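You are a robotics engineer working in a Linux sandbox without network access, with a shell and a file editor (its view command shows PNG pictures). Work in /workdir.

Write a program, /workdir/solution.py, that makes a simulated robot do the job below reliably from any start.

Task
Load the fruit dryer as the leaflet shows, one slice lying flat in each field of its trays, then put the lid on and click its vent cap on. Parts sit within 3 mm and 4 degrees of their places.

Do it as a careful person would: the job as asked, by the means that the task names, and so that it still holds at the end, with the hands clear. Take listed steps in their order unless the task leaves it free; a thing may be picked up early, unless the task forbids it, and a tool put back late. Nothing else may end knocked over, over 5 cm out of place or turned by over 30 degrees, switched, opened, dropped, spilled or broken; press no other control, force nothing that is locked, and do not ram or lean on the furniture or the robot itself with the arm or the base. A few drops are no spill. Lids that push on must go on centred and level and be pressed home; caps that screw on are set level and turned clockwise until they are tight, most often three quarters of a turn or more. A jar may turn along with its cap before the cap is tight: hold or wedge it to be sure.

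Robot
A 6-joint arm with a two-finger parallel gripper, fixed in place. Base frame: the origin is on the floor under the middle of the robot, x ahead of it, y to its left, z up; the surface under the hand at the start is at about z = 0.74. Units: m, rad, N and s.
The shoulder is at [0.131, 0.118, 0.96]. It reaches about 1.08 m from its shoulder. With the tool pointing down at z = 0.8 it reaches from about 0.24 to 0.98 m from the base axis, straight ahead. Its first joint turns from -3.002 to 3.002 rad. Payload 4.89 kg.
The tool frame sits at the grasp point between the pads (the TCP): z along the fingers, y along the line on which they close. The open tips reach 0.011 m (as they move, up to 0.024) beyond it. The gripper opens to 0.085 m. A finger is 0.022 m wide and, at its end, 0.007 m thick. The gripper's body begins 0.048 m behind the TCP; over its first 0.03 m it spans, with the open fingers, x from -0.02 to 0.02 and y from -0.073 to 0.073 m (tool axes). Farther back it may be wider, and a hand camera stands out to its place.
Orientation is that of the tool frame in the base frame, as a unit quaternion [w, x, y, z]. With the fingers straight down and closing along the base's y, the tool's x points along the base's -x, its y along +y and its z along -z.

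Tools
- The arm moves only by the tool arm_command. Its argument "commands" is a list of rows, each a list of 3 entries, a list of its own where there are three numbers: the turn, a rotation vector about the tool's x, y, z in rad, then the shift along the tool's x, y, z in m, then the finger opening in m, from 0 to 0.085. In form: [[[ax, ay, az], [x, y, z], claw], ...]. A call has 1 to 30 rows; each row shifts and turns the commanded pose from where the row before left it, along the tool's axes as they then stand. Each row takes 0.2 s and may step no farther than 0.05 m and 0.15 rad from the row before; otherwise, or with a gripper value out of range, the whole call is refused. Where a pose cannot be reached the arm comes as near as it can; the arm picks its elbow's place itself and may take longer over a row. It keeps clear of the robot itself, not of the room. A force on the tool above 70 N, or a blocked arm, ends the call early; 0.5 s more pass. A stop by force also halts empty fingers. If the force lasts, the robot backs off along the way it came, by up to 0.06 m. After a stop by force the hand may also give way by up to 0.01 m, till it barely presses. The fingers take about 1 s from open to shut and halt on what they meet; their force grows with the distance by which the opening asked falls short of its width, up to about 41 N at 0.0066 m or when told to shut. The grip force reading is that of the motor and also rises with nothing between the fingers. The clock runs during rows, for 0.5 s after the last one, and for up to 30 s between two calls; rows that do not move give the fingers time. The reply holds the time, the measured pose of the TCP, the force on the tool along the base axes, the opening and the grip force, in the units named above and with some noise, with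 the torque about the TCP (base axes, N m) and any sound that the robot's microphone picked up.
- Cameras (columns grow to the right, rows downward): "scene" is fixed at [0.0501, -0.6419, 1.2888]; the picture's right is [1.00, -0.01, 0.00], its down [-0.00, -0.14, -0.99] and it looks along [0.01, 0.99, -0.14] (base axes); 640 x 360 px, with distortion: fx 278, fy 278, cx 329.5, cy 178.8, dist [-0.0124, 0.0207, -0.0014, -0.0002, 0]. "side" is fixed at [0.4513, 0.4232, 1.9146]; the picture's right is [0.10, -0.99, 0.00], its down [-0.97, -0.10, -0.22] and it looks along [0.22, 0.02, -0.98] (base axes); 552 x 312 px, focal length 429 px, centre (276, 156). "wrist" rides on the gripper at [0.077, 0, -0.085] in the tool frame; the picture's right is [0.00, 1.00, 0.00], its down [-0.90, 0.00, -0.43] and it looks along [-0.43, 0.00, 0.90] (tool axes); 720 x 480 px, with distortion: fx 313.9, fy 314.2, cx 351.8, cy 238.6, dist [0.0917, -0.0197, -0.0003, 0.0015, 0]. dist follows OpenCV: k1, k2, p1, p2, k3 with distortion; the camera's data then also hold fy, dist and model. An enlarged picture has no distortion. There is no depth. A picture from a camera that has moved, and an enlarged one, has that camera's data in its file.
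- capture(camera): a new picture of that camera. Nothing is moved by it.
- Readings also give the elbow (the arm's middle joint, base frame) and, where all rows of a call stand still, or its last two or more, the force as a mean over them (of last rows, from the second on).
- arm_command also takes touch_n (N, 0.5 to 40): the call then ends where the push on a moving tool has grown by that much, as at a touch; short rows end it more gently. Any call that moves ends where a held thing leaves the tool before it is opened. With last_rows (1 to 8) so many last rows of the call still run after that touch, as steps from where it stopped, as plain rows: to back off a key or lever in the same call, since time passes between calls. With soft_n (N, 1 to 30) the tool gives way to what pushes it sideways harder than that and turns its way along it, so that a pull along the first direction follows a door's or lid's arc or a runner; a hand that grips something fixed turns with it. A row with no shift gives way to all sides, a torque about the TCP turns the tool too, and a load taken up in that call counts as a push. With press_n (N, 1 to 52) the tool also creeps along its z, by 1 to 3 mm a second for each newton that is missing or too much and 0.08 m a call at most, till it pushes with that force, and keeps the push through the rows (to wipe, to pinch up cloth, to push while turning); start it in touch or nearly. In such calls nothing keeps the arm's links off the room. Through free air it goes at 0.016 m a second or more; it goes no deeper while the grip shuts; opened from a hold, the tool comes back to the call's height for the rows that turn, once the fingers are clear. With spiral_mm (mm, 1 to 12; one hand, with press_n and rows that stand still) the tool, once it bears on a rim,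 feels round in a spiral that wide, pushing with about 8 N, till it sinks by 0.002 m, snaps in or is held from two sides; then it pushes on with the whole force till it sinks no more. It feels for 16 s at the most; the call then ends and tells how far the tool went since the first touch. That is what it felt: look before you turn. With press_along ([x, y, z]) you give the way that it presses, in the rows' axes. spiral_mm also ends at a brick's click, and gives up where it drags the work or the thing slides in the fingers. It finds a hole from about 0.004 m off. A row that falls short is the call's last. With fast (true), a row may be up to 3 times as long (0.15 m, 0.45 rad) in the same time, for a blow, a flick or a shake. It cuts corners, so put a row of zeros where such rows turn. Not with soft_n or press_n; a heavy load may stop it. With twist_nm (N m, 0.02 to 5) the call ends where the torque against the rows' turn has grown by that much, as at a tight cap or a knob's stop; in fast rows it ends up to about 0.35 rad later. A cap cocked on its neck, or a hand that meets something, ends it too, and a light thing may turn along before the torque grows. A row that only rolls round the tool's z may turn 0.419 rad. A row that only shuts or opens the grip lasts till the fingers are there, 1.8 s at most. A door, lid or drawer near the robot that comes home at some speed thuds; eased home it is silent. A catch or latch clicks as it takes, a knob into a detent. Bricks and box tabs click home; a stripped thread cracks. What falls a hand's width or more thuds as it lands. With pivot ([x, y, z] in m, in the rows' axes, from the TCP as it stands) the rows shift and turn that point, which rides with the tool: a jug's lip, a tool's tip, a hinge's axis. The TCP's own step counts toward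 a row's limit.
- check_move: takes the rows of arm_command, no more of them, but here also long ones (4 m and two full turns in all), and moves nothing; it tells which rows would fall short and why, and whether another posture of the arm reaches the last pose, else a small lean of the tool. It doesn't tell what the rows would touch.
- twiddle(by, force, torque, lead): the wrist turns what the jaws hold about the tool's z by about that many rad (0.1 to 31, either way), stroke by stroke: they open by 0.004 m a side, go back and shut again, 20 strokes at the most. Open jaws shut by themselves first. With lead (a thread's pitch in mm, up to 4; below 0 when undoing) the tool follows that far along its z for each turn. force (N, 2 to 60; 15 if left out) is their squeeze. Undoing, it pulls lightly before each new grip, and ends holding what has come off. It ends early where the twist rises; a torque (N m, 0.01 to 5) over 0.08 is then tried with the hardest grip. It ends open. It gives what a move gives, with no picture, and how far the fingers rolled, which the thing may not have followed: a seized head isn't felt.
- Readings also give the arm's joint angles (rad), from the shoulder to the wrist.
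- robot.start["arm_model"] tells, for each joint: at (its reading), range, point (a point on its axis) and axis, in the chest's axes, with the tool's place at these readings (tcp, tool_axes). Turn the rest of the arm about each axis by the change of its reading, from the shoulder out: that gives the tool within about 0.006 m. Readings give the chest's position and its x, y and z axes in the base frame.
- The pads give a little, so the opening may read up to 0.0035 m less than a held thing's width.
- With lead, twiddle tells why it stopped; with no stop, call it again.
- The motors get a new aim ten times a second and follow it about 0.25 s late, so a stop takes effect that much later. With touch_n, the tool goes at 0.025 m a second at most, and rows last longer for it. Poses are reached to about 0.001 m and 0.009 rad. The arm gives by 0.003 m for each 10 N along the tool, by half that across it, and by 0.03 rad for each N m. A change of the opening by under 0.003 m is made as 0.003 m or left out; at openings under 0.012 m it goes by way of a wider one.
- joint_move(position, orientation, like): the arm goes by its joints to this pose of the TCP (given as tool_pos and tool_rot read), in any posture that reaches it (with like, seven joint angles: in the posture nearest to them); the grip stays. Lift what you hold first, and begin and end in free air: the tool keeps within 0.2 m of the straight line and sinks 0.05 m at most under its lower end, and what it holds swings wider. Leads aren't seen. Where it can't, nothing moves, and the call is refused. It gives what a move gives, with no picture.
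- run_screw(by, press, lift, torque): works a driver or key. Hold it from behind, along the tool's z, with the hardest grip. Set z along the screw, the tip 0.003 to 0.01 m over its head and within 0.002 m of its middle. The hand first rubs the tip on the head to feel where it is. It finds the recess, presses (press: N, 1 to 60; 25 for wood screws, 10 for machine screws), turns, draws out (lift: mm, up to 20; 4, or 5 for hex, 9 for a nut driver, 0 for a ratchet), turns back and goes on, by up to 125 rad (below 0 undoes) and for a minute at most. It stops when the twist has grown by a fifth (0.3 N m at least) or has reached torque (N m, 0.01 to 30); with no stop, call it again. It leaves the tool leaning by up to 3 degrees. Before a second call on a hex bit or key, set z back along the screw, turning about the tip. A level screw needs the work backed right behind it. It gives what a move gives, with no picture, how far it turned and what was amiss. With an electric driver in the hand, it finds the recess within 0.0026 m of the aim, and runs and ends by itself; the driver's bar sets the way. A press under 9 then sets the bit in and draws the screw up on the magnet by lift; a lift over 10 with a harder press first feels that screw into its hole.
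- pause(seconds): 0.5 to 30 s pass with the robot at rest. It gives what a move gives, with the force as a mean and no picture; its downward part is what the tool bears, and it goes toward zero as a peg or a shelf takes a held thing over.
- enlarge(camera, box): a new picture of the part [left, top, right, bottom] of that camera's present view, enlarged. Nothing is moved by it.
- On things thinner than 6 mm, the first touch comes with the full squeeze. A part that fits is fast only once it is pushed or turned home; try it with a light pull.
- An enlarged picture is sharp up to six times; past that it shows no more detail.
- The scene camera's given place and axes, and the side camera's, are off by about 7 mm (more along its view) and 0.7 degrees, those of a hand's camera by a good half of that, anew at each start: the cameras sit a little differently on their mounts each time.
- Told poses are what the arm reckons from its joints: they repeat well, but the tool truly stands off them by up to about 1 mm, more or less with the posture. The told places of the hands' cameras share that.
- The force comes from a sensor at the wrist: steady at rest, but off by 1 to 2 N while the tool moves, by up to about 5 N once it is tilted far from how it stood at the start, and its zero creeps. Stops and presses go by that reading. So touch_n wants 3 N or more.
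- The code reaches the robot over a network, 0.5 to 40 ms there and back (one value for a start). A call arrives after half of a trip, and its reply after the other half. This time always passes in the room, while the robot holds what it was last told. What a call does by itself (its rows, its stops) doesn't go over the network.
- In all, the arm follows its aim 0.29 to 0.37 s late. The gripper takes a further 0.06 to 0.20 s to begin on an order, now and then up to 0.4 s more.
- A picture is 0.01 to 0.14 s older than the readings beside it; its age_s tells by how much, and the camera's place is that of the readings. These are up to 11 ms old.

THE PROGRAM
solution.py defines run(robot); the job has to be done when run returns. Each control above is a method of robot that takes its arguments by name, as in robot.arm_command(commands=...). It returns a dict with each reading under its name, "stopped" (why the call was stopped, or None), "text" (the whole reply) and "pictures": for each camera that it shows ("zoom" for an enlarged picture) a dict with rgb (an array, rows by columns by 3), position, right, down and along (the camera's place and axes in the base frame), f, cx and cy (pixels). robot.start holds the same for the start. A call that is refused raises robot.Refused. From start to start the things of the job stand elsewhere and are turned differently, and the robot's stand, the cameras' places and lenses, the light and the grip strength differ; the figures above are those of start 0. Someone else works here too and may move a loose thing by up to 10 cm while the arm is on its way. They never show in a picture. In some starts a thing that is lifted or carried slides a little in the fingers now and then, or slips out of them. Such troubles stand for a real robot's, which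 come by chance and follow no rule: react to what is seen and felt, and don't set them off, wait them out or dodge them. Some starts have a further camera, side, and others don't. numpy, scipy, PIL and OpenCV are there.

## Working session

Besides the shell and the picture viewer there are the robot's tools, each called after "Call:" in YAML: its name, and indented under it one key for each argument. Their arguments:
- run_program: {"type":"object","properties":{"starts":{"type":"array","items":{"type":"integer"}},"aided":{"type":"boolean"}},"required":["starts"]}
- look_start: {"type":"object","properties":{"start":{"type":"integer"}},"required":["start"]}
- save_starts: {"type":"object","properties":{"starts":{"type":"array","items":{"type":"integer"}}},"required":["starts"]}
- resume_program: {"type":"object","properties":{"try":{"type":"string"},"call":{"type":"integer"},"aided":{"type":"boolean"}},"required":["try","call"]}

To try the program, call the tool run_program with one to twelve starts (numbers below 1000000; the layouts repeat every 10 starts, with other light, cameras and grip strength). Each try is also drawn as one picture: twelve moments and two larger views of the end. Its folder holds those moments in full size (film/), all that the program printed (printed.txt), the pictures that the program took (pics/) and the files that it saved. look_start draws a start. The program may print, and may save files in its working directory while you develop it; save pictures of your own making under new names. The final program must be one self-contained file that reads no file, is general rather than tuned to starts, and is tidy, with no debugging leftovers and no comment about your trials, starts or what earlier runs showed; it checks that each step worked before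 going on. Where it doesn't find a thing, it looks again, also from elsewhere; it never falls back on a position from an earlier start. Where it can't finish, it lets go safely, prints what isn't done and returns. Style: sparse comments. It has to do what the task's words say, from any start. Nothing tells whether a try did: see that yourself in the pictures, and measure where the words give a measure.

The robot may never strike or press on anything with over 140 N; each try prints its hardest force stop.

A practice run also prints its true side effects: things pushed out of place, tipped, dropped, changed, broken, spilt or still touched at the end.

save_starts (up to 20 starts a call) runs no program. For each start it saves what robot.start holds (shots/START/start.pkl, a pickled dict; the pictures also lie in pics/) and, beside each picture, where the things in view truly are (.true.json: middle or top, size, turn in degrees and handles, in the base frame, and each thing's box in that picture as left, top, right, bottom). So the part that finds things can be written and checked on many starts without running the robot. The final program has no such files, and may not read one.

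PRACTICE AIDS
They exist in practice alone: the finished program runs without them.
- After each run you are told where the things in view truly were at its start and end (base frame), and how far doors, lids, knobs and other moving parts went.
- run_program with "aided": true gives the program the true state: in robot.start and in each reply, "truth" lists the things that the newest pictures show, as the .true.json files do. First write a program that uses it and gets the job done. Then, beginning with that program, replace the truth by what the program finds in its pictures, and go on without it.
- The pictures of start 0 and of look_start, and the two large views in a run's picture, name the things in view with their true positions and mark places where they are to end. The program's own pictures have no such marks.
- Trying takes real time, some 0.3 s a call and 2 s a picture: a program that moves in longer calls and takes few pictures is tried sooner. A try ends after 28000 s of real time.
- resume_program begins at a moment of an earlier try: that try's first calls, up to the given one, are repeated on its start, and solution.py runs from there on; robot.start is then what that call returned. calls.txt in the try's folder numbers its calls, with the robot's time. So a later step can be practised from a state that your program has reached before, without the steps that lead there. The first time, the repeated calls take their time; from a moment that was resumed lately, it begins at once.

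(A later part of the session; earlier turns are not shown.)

View /workdir/v/a.png

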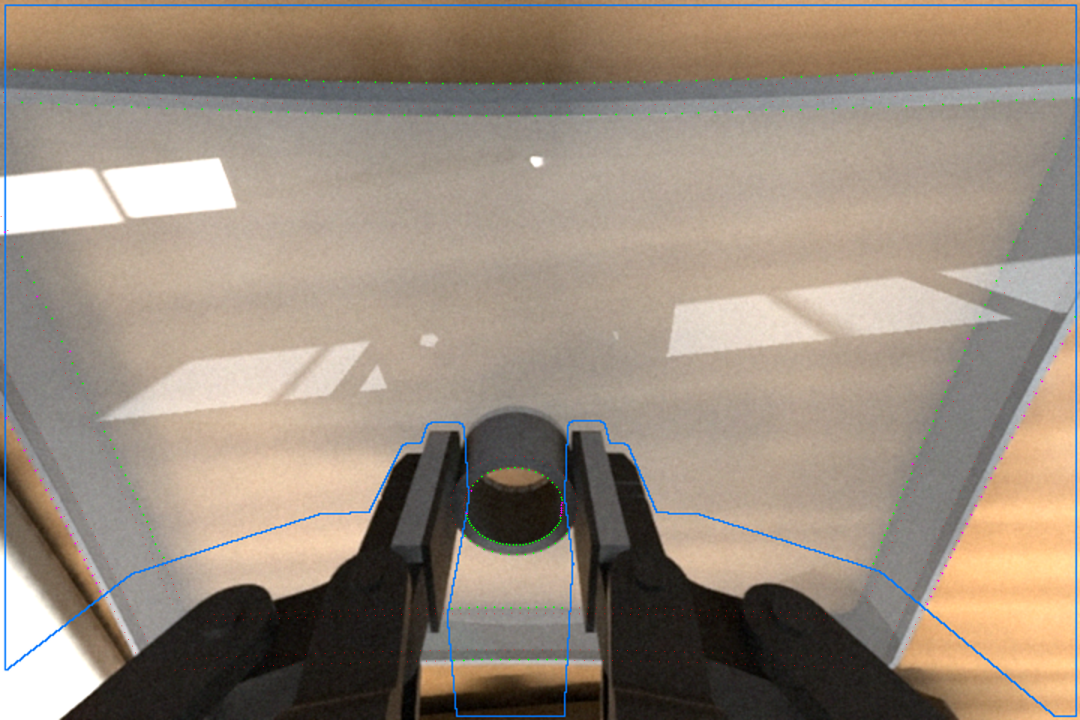

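```bash
cd /workdir && ls && wc -l src/*.py && cat src/g_job.py
```

```text
bt.py
build.py
c0.npy
core.py
dbg.py
dbg_survey.py
dev.py
dv.py
e1.py
ed.py
hh.py
hh2.py
hl.py
keep_solution.py
lg.py
lib0.py
mont.py
o0.txt
o1.txt
pics
pics.py
res.py
runs
sg.py
shots
solution.py
src
src_v1
start0
t1.py
t10.py
t11.py
t12.py
t13.py
t14.py
t15.py
t16.py
t17.py
t18.py
t19.py
t2.py
t20.py
t21.py
t22.py
t23.py
t24.py
t25.py
t26.py
t27.py
t28.py
t29.py
t3.py
t30.py
t31.py
t32.py
t33.py
t34.py
t35.py
t36.py
t37.py
t38.py
t39.py
t4.py
t40.py
t41.py
t42.py
t43.py
t44.py
t45.py
t46.py
t47.py
t48.py
t5.py
t6.py
t7.py
t8.py
t9.py
tr.py
v
x_cap.py
x_drop.py
x_end.py
x_far.py
x_grip.py
x_grip2.py
x_skip.py
  226 src/a_geo.py
  349 src/b_vis.py
  138 src/c_arm.py
   64 src/d_things.py
  179 src/e_hunt.py
  245 src/f_bench.py
  579 src/g_job.py
 1780 total
# ---------------------------------------------------------------- the hand

HELD = {'tray': np.array([0.005, 0.003, 0.004, 0.08, 0.08, 0.05]),
        'lid': np.array([0.005, 0.003, 0.004, 0.08, 0.08, 0.05]),
        'cap': np.array([0.005, 0.003, 0.004, 0.002, 0.002, 0.05]),
        **dict.fromkeys(SLICES, np.array([0.005, 0.005, 0.0002, 0.08, 0.08, 0.05]))}
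MARGIN = 0.0015
LEANS = (-0.95, 0.3)
TURNS = np.array(sorted(np.arange(-12, 12) * np.pi / 12, key=abs))
SIGHT = np.linspace(CAMERA_AT, (0.015, 0, 0), 25)


def upright(pose):
    """The same place and tilt, without any yaw."""
    axis = np.cross(UP, pose[:3, 2])
    return frame(pose[:3, 3], turn(axis * tilt_of(pose) / (np.linalg.norm(axis) + 1e-12)))


def grasp(kind, thing, yaw, lean):
    """The tool's pose that holds a thing, its finger tips just clear of what lies under them."""
    shape, rotation = KINDS[kind], pointing(yaw, lean)
    tips = shape.floor + MARGIN + 0.011 * abs(np.sin(lean))
    back = tip_length(shape.thickness) - (shape.contact - tips) / np.cos(lean)
    return upright(thing) @ frame(shape.contact * UP - back * rotation[:, 2], rotation)


def pinch(kind, thing, yaw, lean, aside, depth):
    """The tool's pose that holds a round thing, the tips that deep past the middle of its rim."""
    shape, rotation = KINDS[kind], pointing(yaw, lean)
    offset = rotation @ (aside, 0, depth - tip_length(shape.thickness))
    return upright(thing) @ frame(shape.height / 2 * UP + offset, rotation)


class Hand:
    """Takes, carries and sets down one thing at a time, and keeps note of one that went astray."""

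    def __init__(self, arm, bench):
        self.arm, self.bench = arm, bench
        self.held = self.hold = self.stray = None
        self.fumbles, self.balked = 0, []

    @property
    def load(self):
        return self.arm.pose @ self.hold

    def holding(self):
        """Whether the thing is between the fingers. A slice is gripped too lightly to feel."""
        if self.held not in SLICES:
            return abs(self.arm.width - KINDS[self.held].thickness) < (0.0015 if self.held == 'tray' else 0.004)
        if clearance(carry(self.arm.pose, SIGHT), self.bench.blocks()) < 0.002:
            return True
        view = self.bench.look()
        face = view.project(carry(self.load, rings((0.012, 0.016), [SLICE_HEIGHT / 2])))
        return view.sample(np.float32(view.coloured(self.held)), face).mean() > 0.3

    def roomiest(self, shape, poses, blocks, enough, needed=-1.0, sight=SIGHT[:0]):
        """The index of the first pose within reach that leaves the hand enough room, else of the roomiest."""
        options = [(needed, 1)]
        hand = np.vstack([hand_points(shape.thickness), hand_points(shape.thickness + 2 * shape.play), sight])
        leaflet = Block(level(self.bench.base[:3, 3], self.bench.facing()) @ level((0.33, 0, 0)), 0.2, 1.0, 0.35)
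        for index, pose in enumerate(poses):
            if self.arm.reaches(pose, raised(pose, 0.06)):
                near = [block for block in blocks if apart(block.pose, pose) < 0.3] + [leaflet]
                options.append((min(clearance(carry(pose, hand), near), enough), -index))
                if options[-1][0] == enough:
                    break
        return None if max(options) is options[0] else -max(options)[1]

    def choose_grasp(self, kind, thing, postures):
        poses = [grasp(kind, thing, *posture) for posture in postures]
        index = self.roomiest(KINDS[kind], poses, self.bench.blocks_above(thing), 0.005, -0.001, SIGHT)
        return None if index is None else postures[index]

    def hover(self, shape, pose):
        arm = self.arm
        arm.opening = shape.thickness + 2 * shape.play
        clear = self.bench.relief(0.004).depth(carry(pose, hand_points(arm.opening))).max() + 0.015
        arm.travel(arm.drawn_in(raised(pose, max(clear, 0.05 if shape.radius else 0.1))), self.bench.cruise)

    def close_on(self, kind, thing):
        arm, thickness = self.arm, KINDS[kind].thickness
        if kind in SLICES:
            openings, enough = SOFT_GRIPS[kind]
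            arm.grip_softly(thickness + np.array(openings), enough)
        else:
            arm.grip(0.0)
        self.held, self.hold = kind, np.linalg.inv(arm.pose) @ thing
        self.hold[1, 3] = 0

    def take(self, kind, thing, postures):
        """Grips a loose thing where a last look shows it. Tells the pose that it has there."""
        arm, bench, shape = self.arm, self.bench, KINDS[kind]
        bench.forget(kind, thing)
        posture = self.choose_grasp(kind, thing, postures)
        self.stray = kind, thing
        self.fumbles += 1
        if posture is None:
            raise Mishap(f'the {kind} is hard to reach')
        yaw, lean = posture
        self.hover(shape, grasp(kind, thing, yaw, lean))
        view = bench.look()
        seen = measure(view, kind, thing, np.array([0.02, 0.02, 0.005, 0.01, 0.01, 0.1]), 0.01)
        if seen is None:
            raise Mishap(f'the {kind} is not where it was')
        if not shape.radius:
            yaw += wrap(yaw_of(seen) - yaw_of(thing))
        thing = level(seen[:3, 3], yaw if shape.radius else yaw_of(seen))
        pose = grasp(kind, thing, yaw, lean)
        if not shape.radius:
            arm.move(raised(pose, 0.04))
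        if arm.lower(pose, 0.011 if kind in SLICES else 0.0) > 0.003:
            raise Mishap(f'the fingers met something above the {kind}')
        if kind in SLICES:
            # The finger tips have felt the height that the slice lies at, which places it along the line of sight.
            ground = carry(arm.pose, hand_points(arm.width))[:, 2].min() if arm.reply['stopped'] else seen[2, 3]
            sight = seen[:3, 3] + SLICE_HEIGHT * UP - view.pose[:3, 3]
            thing = shifted(thing, sight * (ground - seen[2, 3]) / sight[2])
            arm.move(grasp(kind, thing, yaw, lean), step=0.004)
        elif arm.reply['stopped']:
            arm.move(raised(arm.aim, MARGIN))
        self.close_on(kind, thing)
        try:
            self.check_hold()
        except Mishap:
            self.held = None
            raise
        self.fumbles = 0
        if not shape.radius:
            bench.homes[kind].insert(0, thing)
        return thing

    def check_hold(self):
        """Measures how the thing lies in the fingers, and returns the view with it blanked out."""
        kind, view, expected = self.held, self.bench.look(), self.load
        seen = measure(view, kind, expected, HELD[kind], 0.01, kind in SLICES)
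        if seen is None or (apart(seen, expected) > 0.005 if kind in SLICES else not self.holding()):
            raise Mishap(f'the {kind} does not lie in the fingers as it should')
        if KINDS[kind].radius:
            view.hide(carry(seen, body_of(kind)))
        if kind not in SLICES:
            self.hold = np.linalg.inv(view.tool) @ seen
        return view

    def route(self, goal):
        """Poses that lead to above the goal, no higher than the hand and its load have to go."""
        arm, relief = self.arm, self.bench.relief(0.02)
        body = np.vstack([hand_points(arm.width), carry(self.hold, body_of(self.held))])
        line = [arm.aim] + arm.line(arm.aim, goal, 0.015)
        needs = np.array([pose[2, 3] + relief.depth(carry(pose, body)).max() + 0.016 for pose in line])
        heights = np.minimum(np.maximum.accumulate(needs), np.maximum.accumulate(needs[::-1])[::-1])
        heights = heights.max() - (heights.max() - np.maximum(heights[:-1], heights[1:])) // 0.02 * 0.02
        path = []
        for height, legs in groupby(range(len(heights)), heights.__getitem__):
            legs = list(legs)
            path += [at_height(line[index], height) for index in (legs[0], legs[-1] + 1)]
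        return [arm.drawn_in(pose) for pose in path]

    def carry_over(self, goal, check):
        """Brings the tool above the goal; where the load seems to slip, it is checked first."""
        for _ in range(6):
            if self.arm.move(*self.route(goal), step=0.03):
                return
            if not self.arm.felt_slip:
                break
            check()
        raise Mishap(f'the {self.held} could not be carried: {self.arm.reply["stopped"]}')

    def carry_to(self, target):
        self.carry_over(target @ np.linalg.inv(self.hold), self.check_hold)
        return self.check_hold()

    def lower_onto(self, target, beyond):
        """Lowers the held thing until it bears. Tells the height left over."""
        for _ in range(4):
            short = self.arm.lower(target @ np.linalg.inv(self.hold), beyond)
            if not self.arm.felt_slip or short < 0.001:
                break
            self.check_hold()
        return short

    def release(self, gap):
        self.arm.grip(KINDS[self.held].thickness + gap)
        self.held = self.stray = None
        self.arm.lift(0.035)

    def set_down(self, target):
        soft = self.held in SLICES
        if self.lower_onto(target, 0.001 if soft else 0.004) > 0.003:
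            raise Mishap(f'the {self.held} caught on something')
        self.release(0.0047 if soft else 0.014)

    def resting_pose(self):
        """The tool's pose that lays the held thing, as level as may be, on a free place that one came from."""
        kind, bench, body = self.held, self.bench, body_of(self.held)
        homes = bench.homes[kind]
        if kind in SLICES:
            homes = [home for fruit in SLICES for home in bench.homes[fruit] if apart(home, self.load) > 0.06]
            homes.sort(key=lambda home: apart(home, self.load))
        if kind == 'cap':
            homes = sorted(bench.homes['tray'], key=range_of)
        home = max(homes + [level((*self.load[:2, 3], bench.table), yaw_of(self.load))],
                   key=lambda pose: min(clearance(carry(pose, body), bench.blocks_above(pose)), 0.008))
        if not KINDS[kind].radius:
            return alike(home, self.load) @ np.linalg.inv(self.hold)
        lean = np.clip(np.arctan2(-self.hold[0, 2], -self.hold[2, 2]), *LEANS)
        middle = carry(self.hold, KINDS[kind].height / 2 * UP)
        points = np.vstack([carry(self.hold, body), hand_points(self.arm.width)])
        yaw, poses = yaw_of(self.arm.aim) + np.pi, []
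        for turned in TURNS:
            rotation = pointing(yaw + turned, lean)
            pose = frame(home[:3, 3] - rotation @ middle, rotation)
            poses.append(raised(pose, home[2, 3] - carry(pose, points)[:, 2].min()))
        index = self.roomiest(KINDS[kind], poses, bench.blocks_above(home), 0.005)
        if index is None:
            raise Mishap(f'there is no place for the {kind}')
        return poses[index]

    def put_back(self):
        def check():
            if not self.holding():
                raise Mishap(f'the {kind} slipped out of the fingers')

        kind, pose = self.held, self.resting_pose()
        self.carry_over(pose, check)
        for _ in range(4):
            self.arm.lower(pose, 0.001 if kind in SLICES else 0.01)
            if not self.arm.felt_slip:
                break
        place = self.load
        self.release(0.014)
        self.stray = kind, place

    def let_go(self):
        """Puts back what the hand holds, or else sets it down where it is, and lifts the hand clear."""
        arm, bench = self.arm, self.bench
        try:
            if self.held and self.holding():
                self.put_back()
        except Mishap:
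            if self.holding():
                arm.lower(raised(arm.aim, bench.relief().depth(carry(self.load, body_of(self.held))).max()), 0.005)
        if self.held:
            self.stray, self.held = (self.held, self.load), None
        if arm.opening < 0.06 and arm.aim[2, 3] < bench.cruise:
            arm.grip(np.clip(arm.width + 0.005, 0.013, OPEN))
        arm.lift(max(bench.cruise - arm.aim[2, 3], 0))
        arm.grip(OPEN)

    def pick_up(self, kind, thing, random):
        """Grips a thing that lies askew or on others, and puts it back where it came from."""
        shape, options, self.fumbles = KINDS[kind], [], 0
        if shape.radius:
            for yaw, lean, aside, depth in product(TURNS, np.arange(-15, 15) * 0.2,
                                                   (0, 0.006, -0.006), (0.007, 0.0045, 0.0025)):
                if kind == 'cap' or abs(lean) < 2:
                    left = abs(lean - np.clip(lean, *LEANS))
                    cost = 3 * left + 0.5 * abs(lean) + 60 * abs(aside) - 60 * depth
                    options.append((cost, pinch(kind, thing, yaw, lean, aside, depth)))
        else:
            own = yaw_of(np.linalg.inv(upright(thing)) @ thing)
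            for yaw, lean in product(np.arange(0, 6, np.pi if kind == 'tray' else np.pi / 2), np.arange(-3, 3) * 0.15):
                options.append((2 * abs(lean), grasp(kind, thing, own + yaw, lean)))
        balked = np.array([pose[:3, 1] for pose in self.balked if apart(pose, thing) < 0.03] + [0 * UP])
        options = [(cost + np.arccos(-pose[2, 2]) + 2 * (np.abs(balked @ pose[:3, 1]) > 0.94).sum()
                    + random.uniform(0, 0.3), pose) for cost, pose in options if pose[2, 2] < -0.5]
        poses = [pose for _, pose in sorted(options, key=lambda option: option[0])]
        blocks = self.bench.blocks() + [Block(level((*thing[:2, 3], self.bench.table)), 1.0, 1.0, 0.0)]
        index = self.roomiest(shape, poses, blocks, 0.002, 0.001)
        if index is None:
            shape = shape._replace(play=shape.play / 2)
            index = self.roomiest(shape, poses, blocks, 0.002)
        if index is None:
            raise Mishap(f'the {kind} is out of reach')
        self.balked.append(poses[index])
        self.hover(shape, poses[index])
        if self.arm.lower(poses[index]) > 0.005:
            raise Mishap(f'the fingers met something above the {kind}')
        self.close_on(kind, thing)
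        if not self.holding():
            self.held = None
            raise Mishap(f'the fingers missed the {kind}')
        self.balked.pop()
        self.put_back()


# ---------------------------------------------------------------- the job

STEPS = ['find the dryer', 'set the first tray', 'fill it', 'set the second tray', 'fill it',
         'put the lid on', 'put the cap on', 'click the cap home']


class Job:
    def __init__(self, robot):
        self.arm = Arm(robot)
        self.bench = Bench(robot, self.arm)
        self.hand = Hand(self.arm, self.bench)
        self.random = np.random.default_rng(0)
        self.done, self.nudges, self.pressed = 0, Counter(), False

    def advance(self):
        """Looks at how things stand, and does what comes next."""
        bench = self.bench
        if not self.done:
            bench.find_base()
            bench.survey()
            self.done = 1
        elif self.hand.stray:
            self.recover(*self.hand.stray)
        else:
            view, parts = bench.view_stack(), len(bench.stack)
            if 'lid' in bench.stack:
                self.close_vent(view)
            elif not parts or self.fill(view, LEAFLET[parts - 1]):
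                self.done = 2 * parts + 1
                self.stack_up('tray' if parts < len(LEAFLET) else 'lid')

    def recover(self, kind, near):
        """Finds a thing that went astray, and brings it to lie flat and free again."""
        bench, hand, shape = self.bench, self.hand, KINDS[kind]
        hand.stray = None
        thing = bench.find_stray(kind, near)
        if not shape.radius and self.seated(thing):
            return self.add_to_stack(kind)
        if bench.on_stack(thing):
            if kind in SLICES and bench.stack[-1:] == ['tray'] and self.slide_home(kind, thing):
                return
            off_neck = change_to(thing, raised(bench.top, GLASS_TOP))[:3]
            if kind == 'cap' and np.linalg.norm(off_neck) < 0.008 and tilt_of(thing) < 0.15:
                return
        elif bench.lies_free(kind, thing) and hand.fumbles < 3:
            return bench.loose[kind].append(level(thing[:3, 3], yaw_of(thing)))
        hand.stray = kind, thing
        hand.pick_up(kind, thing, self.random)

    def next_loose(self, kind):
        thing = self.bench.hint(kind)
        if thing is None:
            aside = 0.08 * heading(self.random.uniform(0, 2 * np.pi))
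            self.hand.stray = kind, shifted(self.bench.top, aside - 0.08 * heading(self.bench.facing()))
            raise Mishap(f'no {kind} is in sight')
        return thing

    def nearest_field(self, piece):
        return min(BACK_ROW + FRONT_ROW, key=lambda place: apart(piece, self.bench.field(place)))

    def slide_home(self, fruit, piece):
        """Slides a slice that fell into the tray toward its field, if that is free. Tells whether it is."""
        bench, place = self.bench, self.nearest_field(piece)
        field = bench.field(place)
        if LEAFLET[len(bench.stack) - 1][place] != fruit or any(apart(field, other) < 0.02 for _, other in bench.laid):
            return False
        if tilt_of(piece) < 0.07 and abs(piece[2, 3] - field[2, 3]) < 0.003:
            bench.laid.append((fruit, level((*piece[:2, 3], field[2, 3]))))
            return True
        if tilt_of(piece) > 0.7 or self.nudges[place] > 2:
            return False
        self.hand.stray = fruit, piece
        self.nudge(fruit, piece, place)
        return True

    def seated(self, pose):
        seat = self.bench.seat(len(self.bench.stack))
        return abs(pose[2, 3] - seat[2, 3]) < 0.002 and tilt_of(pose) < 0.015 and apart(pose, seat) < 0.01

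    def add_to_stack(self, kind):
        self.bench.stack.append(kind)
        self.bench.laid, self.nudges = [], Counter()
        self.done += 1

    def postures(self, kind, thing, leans=(0.0, 0.1, 0.2)):
        """Yaws and leans for a tray or the lid, the same on the table as on the dryer."""
        seat, postures = self.bench.seat(len(self.bench.stack)), []
        for lean, side in product(leans, (0, 1)):
            turned = (np.pi / 2 if kind == 'lid' else np.pi) + side * np.pi
            pose = grasp(kind, seat, yaw_of(seat) + turned, lean)
            if self.arm.reaches(pose, raised(pose, 0.03)):
                postures.append((yaw_of(alike(thing, seat)) + turned, lean))
        return postures

    def way_near(self, tray, blocks):
        """Two shifts, one after the other, that bring a tray to where the hand reaches its middle."""
        rim = carry(tray, outline(0, 0, ANY)[::3, :3])
        shifts = [np.array([x, y, 0]) for x, y in product(np.arange(-0.3, 0.1, 0.01), repeat=2)]
        for shift in sorted(shifts, key=np.linalg.norm):
            goal = shifted(tray, shift)
            if any(self.arm.reaches(raised(grasp('tray', goal, *posture), 0.13))
                   for posture in self.postures('tray', goal, [0])):
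                for corner in (shift / 2, shift * (1, 0, 0), shift * (0, 1, 0)):
                    way = np.vstack([np.linspace(shift, corner, 8), np.linspace(corner, 0, 8)])
                    if all(clearance(rim + step, blocks) > min(0.2 * np.linalg.norm(step) - 0.002, 0.008)
                           for step in way):
                        return corner, shift
        raise Mishap('there is no room to draw the tray near')

    def wall_grasp(self, tray, shifts, blocks):
        """The tool's pose on a wall of a tray, within reach after each of the shifts too."""
        along, across = HALF_LENGTH - WALL_WIDTH / 2, HALF_WIDTH - WALL_WIDTH / 2
        spots = [(x, y, 0) for x, y in product((0.06, -0.06, 0.085, -0.085), (across, -across))]
        spots += [(x, y, np.pi / 2) for x, y in product((along, -along), (0.04, -0.04))]
        poses = [grasp('tray', tray @ level((x, y, 0.002)), yaw_of(tray) + yaw + side, sign * lean)
                 for lean, sign, (x, y, yaw), side in product(np.arange(0, 0.7, 0.15), (1, -1), spots, (0, np.pi))]
        poses = [pose @ frame((0, 0, 0), turn((cant, 0, 0))) for cant in (0, 0.12, -0.12) for pose in poses]
        poses = [pose for pose in poses if all(self.arm.reaches(shifted(pose, shift)) for shift in shifts)]
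        index = self.hand.roomiest(KINDS['tray'], poses, blocks, 0.005, 0.0)
        if index is None:
            raise Mishap('the tray is out of reach')
        return poses[index]

    def draw_near(self, tray):
        """Pulls a tray by a wall to a free place where the hand reaches its middle."""
        arm, bench = self.arm, self.bench
        seen = measure(bench.look_at(tray[:3, 3], 0.3, bearing_of(tray)), 'tray', tray, LYING, 0.01)
        bench.forget('tray', tray)
        self.hand.stray = 'tray', tray
        if seen is None:
            raise Mishap('the tray is not where it was')
        blocks = bench.blocks_above(seen)
        shifts = self.way_near(seen, blocks)
        pose, goal = self.wall_grasp(seen, shifts, blocks), shifted(seen, shifts[-1])
        arm.opening = 0.025
        arm.travel(raised(pose, 0.05), bench.cruise)
        if arm.lower(pose) > 0.004:
            raise Mishap('the fingers met something above the tray')
        arm.grip(0.0)
        if abs(arm.width - WALL_WIDTH) > 0.003:
            raise Mishap('the fingers missed the tray')
        arm.move(*(shifted(pose, shift) for shift in shifts), step=0.015)
        arm.grip(0.025)
        self.hand.stray = None
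        bench.loose['tray'].append(goal)
        return goal

    def stack_up(self, kind):
        """Sets a tray or the lid on the dryer."""
        bench, hand = self.bench, self.hand
        thing = self.next_loose(kind)
        poses = [raised(grasp(kind, thing, *posture), 0.06) for posture in self.postures(kind, thing)]
        if kind == 'tray' and not any(map(self.arm.reaches, poses)):
            thing = self.draw_near(thing)
        thing = hand.take(kind, thing, self.postures(kind, thing))
        seat = alike(bench.seat(len(bench.stack)), thing)
        hand.carry_to(seat)
        hand.set_down(seat)
        hand.stray = kind, seat
        seen = measure(bench.look_at(raised(seat, TRAY_PITCH)[:3, 3], 0.24, bench.facing()), kind, seat, LOOSE)
        if seen is None or not self.seated(seen):
            raise Mishap(f'the {kind} is not seated')
        hand.stray = None
        self.add_to_stack(kind)

    def field_posture(self, fruit, field):
        """The diagonal of a field along which the fingers fit, and the lean that reaches it."""
        yaw = bearing_of(field) + wrap(yaw_of(field) + np.pi / 4 - bearing_of(field), np.pi / 2)
        for lean in np.arange(0, 0.5, 0.04):
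            if self.arm.reaches(raised(grasp(fruit, field, yaw, lean), 0.05)):
                return yaw, lean
        raise Mishap('a field of the tray is out of reach')

    def lay(self, fruit, place):
        """Lays a slice in a field of the topmost tray."""
        bench, hand = self.bench, self.hand
        yaw, lean = self.field_posture(fruit, bench.field(place))
        turns = sorted(np.arange(-7, 8) * 0.25, key=abs)
        hand.take(fruit, self.next_loose(fruit), [(yaw + bench.askew + each, lean) for each in turns])
        bench.follow_stack(hand.carry_to(level(bench.field(place)[:3, 3], yaw)), anywhere=False)
        field = bench.field(place)
        hand.set_down(level(field[:3, 3], yaw + wrap(yaw_of(field) + np.pi / 4 - yaw, np.pi / 2)))
        self.nudges[place] = 0

    def nudge(self, fruit, piece, place):
        """Slides a slice to the middle of its field with the finger tips on its top."""
        arm, field = self.arm, self.bench.field(place)
        self.nudges[place] += 1
        rotation = pointing(*self.field_posture(fruit, field))
        top = carry(piece, SLICE_HEIGHT * UP)
        tips = top + (0.011 * abs(rotation[2, 0]) + 0.02 * np.sin(tilt_of(piece))) * UP
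        pose = frame(tips - tip_length(0.028) * rotation[:, 2], rotation)
        shift = (field[:3, 3] - top) * (1, 1, 0)
        arm.opening = 0.028
        arm.travel(raised(pose, 0.03), self.bench.cruise)
        if abs(arm.lower(pose, 0.006)) < 0.005:
            if tilt_of(piece) < 0.04 and piece[2, 3] < field[2, 3] + 0.002:
                arm.move(raised(arm.aim, -0.0006), shifted(raised(arm.aim, -0.0006), shift), step=0.001, touch_n=7)
            else:
                arm.move(shifted(arm.aim, shift), step=0.001, press_n=3.0)
        arm.lift(0.04)

    def fill(self, view, wanted):
        """Does the next thing that the topmost tray needs. Tells whether it needed nothing."""
        bench, vacant = self.bench, dict(wanted)
        bench.note_laid(view)
        for fruit, piece in bench.laid:
            place = self.nearest_field(piece)
            belongs = vacant.pop(place, None) == fruit
            if belongs and apart(piece, bench.field(place)) < 0.0016 + 0.0002 * min(self.nudges[place], 3):
                continue
            bench.laid = [entry for entry in bench.laid if entry[1] is not piece]
            if belongs and self.nudges[place] < 6:
                self.nudge(fruit, piece, place)
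            else:
                self.hand.stray = fruit, piece
                self.hand.pick_up(fruit, piece, self.random)
            return False
        for place, fruit in product(vacant, set(wanted.values())):
            floor = view.project(carry(bench.field(place), rings((0.012, 0.02, 0.027), [SLICE_HEIGHT])))
            if view.sample(np.float32(view.coloured(fruit)), floor).mean() > 0.3:
                self.hand.stray = fruit, bench.field(place)
                raise Mishap(f'a slice of {fruit} does not lie flat')
        if vacant:
            place = max(vacant, key=lambda place: apart(bench.field(place), self.next_loose(vacant[place])))
            self.lay(vacant[place], place)
        return not vacant

    def close_vent(self, view):
        bench = self.bench
        cap = measure(view, 'cap', raised(bench.top, GLASS_TOP + 0.002), HELD['cap'])
        if cap is None or apart(cap, bench.top) > 0.003:
            self.done, self.pressed = STEPS.index('put the cap on'), False
            self.put_cap()
        elif not self.pressed:
            self.done = STEPS.index('click the cap home')
            self.press_cap()
        else:
            self.done = len(STEPS)

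    def put_cap(self):
        arm, bench, hand = self.arm, self.bench, self.hand
        cap = self.next_loose('cap')
        # Far out, the hand leans with its camera on top, clear of the table.
        postures = [(bearing_of(cap) + aside + np.pi * (lean > 0.3), -lean if lean > 0.3 else lean)
                    for lean in np.arange(0, 1.15, 0.05) for aside in TURNS]
        cap = hand.take('cap', cap, postures)
        yaw = yaw_of(cap) + bearing_of(bench.top) - bearing_of(cap)
        necks = [level(raised(bench.top, GLASS_TOP)[:3, 3], yaw + turned) for turned in TURNS]
        neck = max(necks, key=lambda neck: arm.reaches(raised(neck @ np.linalg.inv(hand.hold), 0.05)))
        hand.carry_to(neck)
        arm.heard_snap = False
        if hand.lower_onto(neck, 0.003) > 0.008 and hand.holding():
            arm.feel_in(8)
        self.pressed = arm.heard_snap
        if not self.pressed and not (hand.holding() and hand.load[2, 3] < neck[2, 3] + 0.008):
            raise Mishap('the cap did not go onto the neck')
        hand.release(0.016)

    def press_cap(self):
        arm, bench = self.arm, self.bench
        height = GLASS_TOP + CAP_HEIGHT + 0.002 + tip_length(0.012)
        pose = frame(bench.top[:3, 3] + height * UP, pointing(bench.facing()))
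        arm.opening = 0.012
        arm.travel(raised(pose, 0.03), bench.cruise)
        if arm.lower(pose, 0.004) < 0.008:
            for force in (12, 30):
                if not arm.heard_snap:
                    arm.move(raised(arm.aim, -0.015), step=0.0008, touch_n=force)
        self.pressed = arm.heard_snap or arm.pose[2, 3] < pose[2, 3] + 0.002
        arm.lift(0.04)
        if not self.pressed:
            self.hand.stray = 'cap', raised(bench.top, GLASS_TOP)
            raise Mishap('the cap does not go home')


def run(robot):
    job, best, idle = Job(robot), (0, 0), 0
    while job.done < len(STEPS) and idle < 25:
        try:
            job.advance()
        except (Mishap, ValueError) as mishap:
            print(f'Looking again: {mishap}')
            job.hand.let_go()
            job.bench.askew = job.random.uniform(-0.25, 0.25)
        progress = job.done, len(job.bench.laid)
        best, idle = max(best, progress), 0 if progress > best else idle + 1
    if job.done < len(STEPS):
        job.hand.let_go()
        print('Not done: ' + ', '.join(STEPS[job.done:]))
    else:
        print('The dryer is loaded and closed.')
```

```bash
cd /workdir && cat src/b_vis.py
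```

```text
# ---------------------------------------------------------------- the parts' edges

# An edge's cue is how the Lab colour changes across it, outward; ANY takes any change.
LIGHTER, DARKER, ANY = (1, 0, 0), (-1, 0, 0), (0, 0, 0)
ALWAYS, FACING, AVERTED = (-9, 9), (0.1, 9), (-9, 0.1)


def edges(points, normals, z, cue, slant=ALWAYS, reach=1.0):
    """Rows of point, normal, cue, the slants of view that show it, and its search limit."""
    return np.array([[*point, z, *normal, 0, *cue, *slant, reach]
                     for point, normal in zip(points, normals)], float)


def bar(axis, at, side, half, z, cue, step=0.005, **options):
    along = np.linspace(-half, half, int(2 * half / step) + 1)
    order = slice(None, None, -1 if axis else 1)
    return edges([(at, t)[order] for t in along], [(side, 0)[order]] * len(along), z, cue, **options)


def outline(inset, z, cue, **options):
    half = (HALF_LENGTH - inset, HALF_WIDTH - inset)
    return np.vstack([bar(axis, side * half[axis], side, half[1 - axis] - 0.009, z, cue, 0.003, **options)
                      for axis in (0, 1) for side in (-1, 1)])


def circle(radius, z, cue, count=60, **options):
    normals = np.array([heading(a)[:2] for a in np.arange(count) * 2 * np.pi / count])
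    return edges(radius * normals, normals, z, cue, **options)


GRILLE = np.vstack([circle(r, BASE_HEIGHT, ANY) for r in np.arange(0.008, 0.056, 0.002)])
BASE = np.vstack(
    [outline(0.010, BASE_HEIGHT, DARKER, slant=(-9, 0.45)),
     outline(0.007, BASE_HEIGHT + LIP, DARKER, slant=(0.75, 9))]
    + [circle(r + step, BASE_HEIGHT + 0.0005, cue, 40, reach=0.0035)
       for r in (0.028, 0.044, 0.052) for step, cue in ((0, DARKER), (0.004, LIGHTER))])
TRAY_RIM = np.vstack([outline(WALL_WIDTH, TRAY_PITCH + LIP, LIGHTER),
                      outline(0, TRAY_PITCH, DARKER, slant=(-0.9, 0.03))])
TRAY = np.vstack(
    [TRAY_RIM, outline(0, 0, DARKER, slant=(0.03, 9), reach=0.02)]
    + [bar(0, k * SLAT_PITCH + side * 0.0023, side, 0.06, FLOOR, DARKER, 0.017, slant=(-9, 0.2), reach=0.02)
       for k in range(-11, 12) if abs(k) != 4 for side in (-1, 1)]
    + [bar(1, side * SPINE_WIDTH / 2, side, 0.1, SPINE_TOP, ANY, slant=AVERTED, reach=0.003) for side in (-1, 1)])
TRAY_ENDS = TRAY_RIM[TRAY_RIM[:, 3] != 0]
RIB_FEET = np.array(list(product((-RIB_AT, RIB_AT), np.outer((-1, 1), np.linspace(0.012, 0.065, 12)).flat, [FLOOR])))
LID_FRAME = np.vstack([outline(0, FRAME_TOP, (0, 0.3, 1)), outline(0.005, FRAME_TOP, (0, -0.3, -1))])
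NECK = np.vstack([circle(NECK_BORE, NECK_TOP, LIGHTER, 90, slant=AVERTED),
                  circle(NECK_BORE, NECK_TOP, ANY, 45, slant=FACING, reach=0.02),
                  circle(NECK_RADIUS, NECK_TOP, ANY, 45, slant=AVERTED, reach=0.003)])
LID = np.vstack([NECK, outline(0, FRAME_TOP, ANY, slant=(-9, 0.03)), outline(0, 0, ANY, slant=(0.03, 9)),
                 outline(0.005, FRAME_TOP, ANY, slant=(-0.1, 9), reach=0.02),
                 outline(0.003, 0, ANY, slant=(-9, -0.2), reach=0.02)])
CAP = np.vstack([circle(CAP_RADIUS, CAP_HEIGHT, (0, 1, 0.3), slant=(-9, 0)),
                 circle(CAP_RADIUS, 0, (0, 1, 0.3), slant=(0, 9))])
SLICE_OUTLINES = {fruit: circle(SLICE_RADIUS[fruit], SLICE_HEIGHT, cue) for fruit, cue in
                  (('pineapple', (0, 0, -1)), ('orange', (0, -0.7, -0.7)), ('kiwi', (0, 0.7, -0.7)))}
SLICES = {
    'pineapple': np.vstack([circle(0.0287, SLICE_HEIGHT, (0, 0, -1), slant=AVERTED),
                            circle(0.009, SLICE_HEIGHT, (0.9, 0, 0.4), 36),
                            circle(0.0283, 0, (0, 0, -1), slant=(0.42, 9), reach=0.02)]),
    'orange': np.vstack([circle(0.0233, SLICE_HEIGHT, (0.6, -0.6, -0.5)),
                         circle(0.0263, SLICE_HEIGHT, (-0.8, 0.6, 0), reach=0.02)]),
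    'kiwi': np.vstack([circle(0.0224, SLICE_HEIGHT, (0, 1, 0)),
                       circle(0.007, SLICE_HEIGHT, (-0.8, -0.6, 0), 24, reach=0.02)]),
}
# The cap with its side in deep shade, and an orange slice from below.
OTHER_LOOKS = {
    'cap': np.vstack([CAP[CAP[:, 2] > 0], circle(CAP_RADIUS - 0.0004, CAP_HEIGHT, ANY, slant=(0, 9))]),
    'orange': SLICES['orange'] * np.r_[0.97, 0.97, [1] * 10],
}
# The least and the greatest hue, and the least richness, of a tint.
COLOURS = {'orange': (30, 73, 0.55), 'pineapple': (63, 93, 0.3), 'kiwi': (93, 135, 0.3), 'cap': (140, 220, 0.35)}

# How far a pose may be from its guess: x, y, z, then turns about them.
LYING = np.array([0.02, 0.02, 0.0003, 0.002, 0.002, 0.2])
LOOSE = np.array([0.02, 0.02, 0.02, 0.2, 0.2, 0.2])


# ---------------------------------------------------------------- vision

def tool_pose(reply):
    w, x, y, z = reply['tool_rot']
    return frame(reply['tool_pos'], Rotation.from_quat([x, y, z, w]).as_matrix())


def camera_pose(picture):
    axes = np.column_stack([picture[name] for name in ('right', 'down', 'along')])
    return frame(picture['position'], Rotation.from_matrix(axes).as_matrix())


class View:
    """One picture of the hand camera."""

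    def __init__(self, reply, mount, balance):
        picture = reply['pictures']['wrist']
        self.tool, self.told = tool_pose(reply), camera_pose(picture)
        self.pose = self.told @ mount
        self.focal = np.array([picture['f'], picture.get('fy', picture['f'])])
        self.centre = np.array([picture['cx'], picture['cy']])
        self.dist = picture.get('dist', np.zeros(5))
        rgb = picture['rgb'].astype(np.float32) * np.float32(balance)
        self.clear = np.zeros(rgb.shape[:2], np.uint8)
        self.clear[3:-3, 3:-3] = 1
        for hull in hand_hulls(reply['width']):
            self.hide(carry(self.tool, hull))
        self.rgb = rgb * np.float32(0.6 / max(np.percentile(rgb[self.clear > 0].mean(1), 85), 1))
        self.lab = cv2.cvtColor(np.clip(self.rgb, 0, 1), cv2.COLOR_RGB2Lab)
        smooth = cv2.GaussianBlur(self.lab, (0, 0), 0.8)
        self.slopes = [cv2.Sobel(smooth, cv2.CV_32F, dx, 1 - dx, scale=1 / 8) for dx in (1, 0)]

    def project(self, points, pose=None):
        pose = self.pose if pose is None else pose
        local = (points - pose[:3, 3]) @ pose[:3, :3]
        x, y = np.moveaxis(local[..., :2] / np.maximum(local[..., 2:], 1e-3), -1, 0)
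        k1, k2, p1, p2, k3 = self.dist
        r2 = np.minimum(x * x + y * y, 2.5)
        gain = 1 + r2 * (k1 + r2 * (k2 + r2 * k3))
        bent = np.stack([x * gain + 2 * p1 * x * y + p2 * (r2 + 2 * x * x),
                         y * gain + 2 * p2 * x * y + p1 * (r2 + 2 * y * y)], -1)
        return np.clip(bent * self.focal + self.centre, -5000, 5000)

    def coloured(self, kind, share=1.0):
        """Where the picture has the hue of a fruit or of the cap, and that share of its richness."""
        red, yellow = np.moveaxis(tint(cv2.GaussianBlur(self.rgb, (0, 0), 1)), -1, 0)
        least, most, richness = COLOURS[kind]
        hue = np.degrees(np.arctan2(yellow, red)) % 360
        return (hue > least) & (hue < most) & (np.hypot(red, yellow) > share * richness)

    def without_fruit(self):
        flesh = np.any([self.coloured(fruit) for fruit in SLICES], axis=0).astype(np.uint8)
        flesh = cv2.morphologyEx(flesh, cv2.MORPH_OPEN, np.ones((7, 7)))
        view = copy(self)
        view.clear = self.clear * (1 - cv2.dilate(flesh, np.ones((7, 7))))
        return view

    def hide(self, points):
        first, second = np.triu_indices(len(points))
        pixels = self.project((points[first] + points[second]) / 2)
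        hull = cv2.convexHull(pixels.round().astype(np.int32))
        cv2.fillConvexPoly(self.clear, hull, 0)
        cv2.polylines(self.clear, [hull], True, 0, 5)

    @staticmethod
    def sample(image, pixels):
        grid = pixels.astype(np.float32)
        if not grid.size:
            return np.zeros(grid.shape[:-1] + image.shape[2:], image.dtype)
        if grid.ndim == 2:
            return cv2.remap(image, grid[None], None, cv2.INTER_LINEAR)[0]
        return cv2.remap(image, grid, None, cv2.INTER_LINEAR)

    def shows(self, points):
        return self.sample(self.clear, self.project(np.atleast_2d(points))) > 0

    def colour(self, points):
        """The colours at those of the points that are in view."""
        return self.sample(self.rgb, self.project(points))[self.shows(points)]

    def strips(self, model, pose, reach, count):
        """The strength of an edge along a short line across each visible edge point."""
        model = model[model[:, 11] >= reach]
        points, normals, axis = carry(pose, model[:, :3]), model[:, 3:6] @ pose[:3, :3].T, pose[:3, 2]
        eye = self.pose[:3, 3] - points
        slant = (eye * normals).sum(1) / np.maximum(eye @ axis, 1e-3)
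        seen = (slant >= model[:, 9]) & (slant < model[:, 10]) & self.shows(points)
        model, points, normals = model[seen], points[seen], normals[seen]
        pixels = self.project(points)
        along = self.project(points + 1e-3 * np.cross(axis, normals)) - pixels
        along /= np.linalg.norm(along, axis=1, keepdims=True) + 1e-9
        across = along[:, ::-1] * (1, -1)
        scale = ((self.project(points + 1e-3 * normals) - pixels) * across).sum(1) * 1e3
        across *= np.sign(scale)[:, None]
        step = np.maximum(np.abs(scale) * reach, 2) / (count // 2)
        grid = pixels[:, None] + np.outer(step, np.arange(count) - count // 2)[..., None] * across[:, None]
        slope = sum(self.sample(image, grid + shift * along[:, None]) * across[:, None, i:i + 1]
                    for i, image in enumerate(self.slopes) for shift in (-1.5, 0, 1.5)) / 3
        cue = model[:, None, 6:9]
        strength = np.where(cue.any(2), (slope * cue).sum(2), np.linalg.norm(slope, axis=2))
        return Trace(model, pixels, across), step, strength * self.sample(self.clear, grid)

    def trace(self, model, pose, reach):
        """The edge points found within reach, and the plain ones looked for."""
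        line, step, strength = self.strips(model, pose, reach, 21)
        middle = strength[:, 1:-1]
        peak = (middle >= strength[:, :-2]) & (middle > strength[:, 2:]) & (middle > 0.6)
        rank = peak * np.sqrt(np.abs(middle)) * (1 - 0.5 * np.linspace(-0.9, 0.9, 19) ** 2)
        found = np.flatnonzero(rank.any(1))
        best = rank[found].argmax(1) + 1
        before, top, after = (strength[found, best + k] for k in (-1, 0, 1))
        offset = step[found] * (best - 10 + (before - after) / (2 * (before - 2 * top + after)))
        pixels = line.pixels[found] + offset[:, None] * line.across[found]
        return Trace(line.model[found], pixels, line.across[found]), line.model[line.model[:, 11] == 1]

    def misfit(self, trace, pose, camera=None):
        return ((self.project(carry(pose, trace.model[:, :3]), camera) - trace.pixels) * trace.across).sum(1)

    def plan(self, z, around, span, cell):
        """The picture laid on the plane at height z, and where it shows that plane."""
        steps = np.arange(-int(span / cell) * 2, int(span / cell) * 2) * cell / 2 + cell / 4
        x, y = np.meshgrid(around[0] + steps, around[1] + steps, indexing='ij')
        pixels = self.project(np.dstack([x, y, np.full_like(x, z)]))
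        lab, clear = (cv2.resize(self.sample(image, pixels), None, fx=0.5, fy=0.5, interpolation=cv2.INTER_AREA)
                      for image in (self.lab, self.clear))
        return lab, cv2.erode(clear, np.ones((5, 5))), np.array(around[:2]) + steps[0] + cell / 4

    def scan(self, model, z, yaws=(0.0,), around=None, within=0.4, count=4):
        """Level poses at height z where the model's edges fit best, with their scores."""
        cell, top = 0.002, np.median(model[:, 2])
        if around is None:
            around = self.pose[:3, 3] + self.pose[:3, 2] * 0.6 * (self.pose[2, 3] - z)
        half = int(np.hypot(*model[:, :2].T).max() / cell) + 2
        lab, clear, origin = self.plan(z + top, around, within + half * cell, cell)
        lab = cv2.GaussianBlur(lab, (0, 0), 0.6)
        dx, dy = (cv2.Sobel(lab, cv2.CV_32F, 1 - i, i, scale=1 / 8) for i in (1, 0))
        cue = model[0, 6:9]
        if cue.any():
            first, second = (d @ np.float32(cue) for d in (dx, dy))
            size = np.hypot(first, second) + 1.0
        else:
            first, second = (dx * dx - dy * dy).sum(2), 2 * (dx * dy).sum(2)
            size = (dx * dx + dy * dy).sum(2) + 1.0
        fields = [field * clear / size for field in (first, second)]
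        best, best_yaw = np.full(clear.shape, -1.0), np.zeros(clear.shape)
        for yaw in yaws:
            cells = tuple((carry(level((0, 0, 0), yaw), model[:, :3])[:, :2] / cell + half).round().astype(int).T)
            angle = (np.arctan2(model[:, 4], model[:, 3]) + yaw) * (1 if cue.any() else 2)
            sign = np.sign(model[:, 6:9] @ cue) if cue.any() else 1
            score = 0
            for field, part in zip(fields, (np.cos(angle), np.sin(angle))):
                kernel = np.zeros((2 * half + 1,) * 2, np.float32)
                np.add.at(kernel, cells, sign * part / len(model))
                score = score + cv2.filter2D(field, -1, kernel, borderType=cv2.BORDER_CONSTANT)
            best_yaw[score > best] = yaw
            best = np.maximum(best, score)
        best[:half] = best[-half:] = best[:, :half] = best[:, -half:] = -1
        places = []
        for _ in range(count):
            row, column = np.unravel_index(best.argmax(), best.shape)
            place = (*(origin + cell * np.array([row, column])), z)
            places.append((best[row, column], level(place, best_yaw[row, column])))
            cv2.circle(best, (int(column), int(row)), half // 2, -1, -1)
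        return places


Trace = namedtuple('Trace', 'model pixels across')
Fit = namedtuple('Fit', 'pose support spread')


def slopes_of(function, values):
    errors = function(values)
    steps = 1e-6 * np.eye(len(values))
    return errors, np.column_stack([(function(values + step) - errors) / 1e-6 for step in steps])


def search(view, model, guess, leeway, reach):
    """The best of many poses within reach of the guess, by rounds of drawing and picking."""
    line, step, strength = view.strips(model, guess, reach, 61)
    if len(step) < 8:
        return guess
    _, slopes = slopes_of(lambda change: view.misfit(line, altered(guess, change)) / step, np.zeros(6))
    spread = np.minimum(leeway, 18 / (np.abs(slopes).max(0) + 1e-9))
    worth = np.pad(np.maximum(strength, 0) / (np.abs(strength) + 1.5), ((0, 0), (1, 1)))
    random, best = np.random.default_rng(0), np.zeros((1, 6))
    for blur, scatter in ((2.5, 1.0), (2.0, 0.4), (1.5, 0.2), (1.0, 0.1), (0.7, 0.05)):
        draws = best[random.integers(len(best), size=1200)] + scatter * spread * random.normal(size=(1200, 6))
        draws = np.vstack([best, draws])
        cells = np.clip(draws @ slopes.T + 31.5, 0, 62).astype(int)
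        score = gaussian_filter1d(worth, blur)[np.arange(len(step)), cells].mean(1)
        best = draws[np.argsort(0.002 * ((draws / leeway) ** 2).sum(1) - score)[:30]]
    return altered(guess, best[0])


def solve(misfit, values, leeway, softnesses):
    """Least squares in pixels that heeds errors less the more they exceed the softness."""
    for softness in softnesses:
        errors, slopes = slopes_of(misfit, values)
        weighted = slopes.T * min(4.0, 200 / len(errors)) / (1 + (errors / softness) ** 2)
        information = weighted @ slopes + np.diag(leeway ** -2.0)
        values = values - np.linalg.solve(information, weighted @ errors + values / leeway ** 2)
    return values, np.linalg.inv(information)


def fit(view, model, guess, leeway, reach=0.006):
    """The pose near the guess that lays the model's edges on those in the view."""
    change = change_to(search(view, model, guess, leeway, reach) if reach > 0.003 else guess, guess)
    for reach in (0.003, 0.002, 0.0012):
        trace, sought = view.trace(model, altered(guess, change), reach)
        if min(len(trace.model), len(sought)) < 8:
            return Fit(guess, 0.0, np.inf)
        change, variance = solve(lambda values: view.misfit(trace, altered(guess, values)), change, leeway,
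                                 np.maximum(reach * np.array([600, 400, 250, 250]), 0.6))
    pose = altered(guess, change)
    distance = np.linalg.norm(carry(pose, trace.model[:, :3]) - view.pose[:3, 3], axis=1)
    close = np.abs(view.misfit(trace, pose)) < np.maximum(1, 0.0006 * view.focal[0] / distance)
    met = trace.model[close & (trace.model[:, 11] == 1)]
    met, sought = ((rows[:, 3:5] @ [(1, -1, 0, 0), (0, 0, 1, -1)] > 0.7).sum(0) for rows in (met, sought))
    weakest = min(met[sought >= 8] / sought[sought >= 8], default=0)
    return Fit(pose, (2 * met.sum() / sought.sum() + weakest) / 3, np.sqrt(np.linalg.eigvalsh(variance[:2, :2]).max()))


def tint(colours):
    """Logarithms of red over green and of green over blue."""
    return -np.diff(np.log(np.maximum(colours, 0) + 0.02), axis=-1)


def teal(colours):
    """The share of the colours that are those of the knob and the cap."""
    red, yellow = tint(colours).T
    return ((red < -0.35) & (np.abs(yellow) < 0.3)).sum() / max(len(colours), 30)


def slatted(view, pose):
    """The share of a tray's floor where the slats are lighter than the gaps beside them."""
    slats = np.array([(k * SLAT_PITCH, side * y, FLOOR) for k in range(-10, 11) if abs(k) != 4
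                      for y in np.linspace(0.02, 0.06, 5) for side in (-1, 1)])
    slat, left, right = (view.sample(view.lab, view.project(carry(pose, slats + (shift, 0, 0))))[:, 0]
                         for shift in (0, SLAT_PITCH / 2, -SLAT_PITCH / 2))
    shown = view.shows(carry(pose, slats))
    return (shown & (slat > np.maximum(left, right) + 2)).sum() / max(shown.sum(), 150)


def in_step(view, pose):
    """How well a tray's dark ribs and its ends, which unlike the slats do not repeat, fit the view."""
    points = [carry(pose, RIB_FEET + shift) for shift in (0.002 * UP, (SLAT_PITCH, 0, 0), (-SLAT_PITCH, 0, 0))]
    shown = np.all([view.shows(some) for some in points], axis=0)
    rib, left, right = (view.sample(view.lab, view.project(some))[:, 0] for some in points)
    trace, sought = view.trace(TRAY_ENDS, pose, 0.002)
    return ((shown & (rib < 0.85 * np.maximum(left, right))).sum() / max(shown.sum(), 16)
            + (np.abs(view.misfit(trace, pose)) < 2).sum() / max(len(sought), 30))


def roughness(view, pose):
    """How fast the lightness typically changes within a part's outline."""
    points = carry(pose, list(product(np.linspace(-0.095, 0.095, 24), np.linspace(-0.06, 0.06, 16), [0.008])))
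    pixels = view.project(points[view.shows(points)])
    return np.median(np.r_[np.hypot(*(view.sample(image, pixels)[:, 0] for image in view.slopes)), 9])


def has_flesh(view, fruit, pose):
    """Whether the colour there, leaving out glare, is that of the fruit."""
    tints = tint(view.colour(carry(pose, rings((0.013, 0.016, 0.019), [SLICE_HEIGHT]))))
    if len(tints) < 30:
        return False
    richness = np.hypot(*tints.T)
    red, yellow = np.median(tints[richness >= np.median(richness)], axis=0)
    least, most, _ = COLOURS[fruit]
    return np.hypot(red, yellow) > 0.2 and least < np.degrees(np.arctan2(yellow, red)) < most
```

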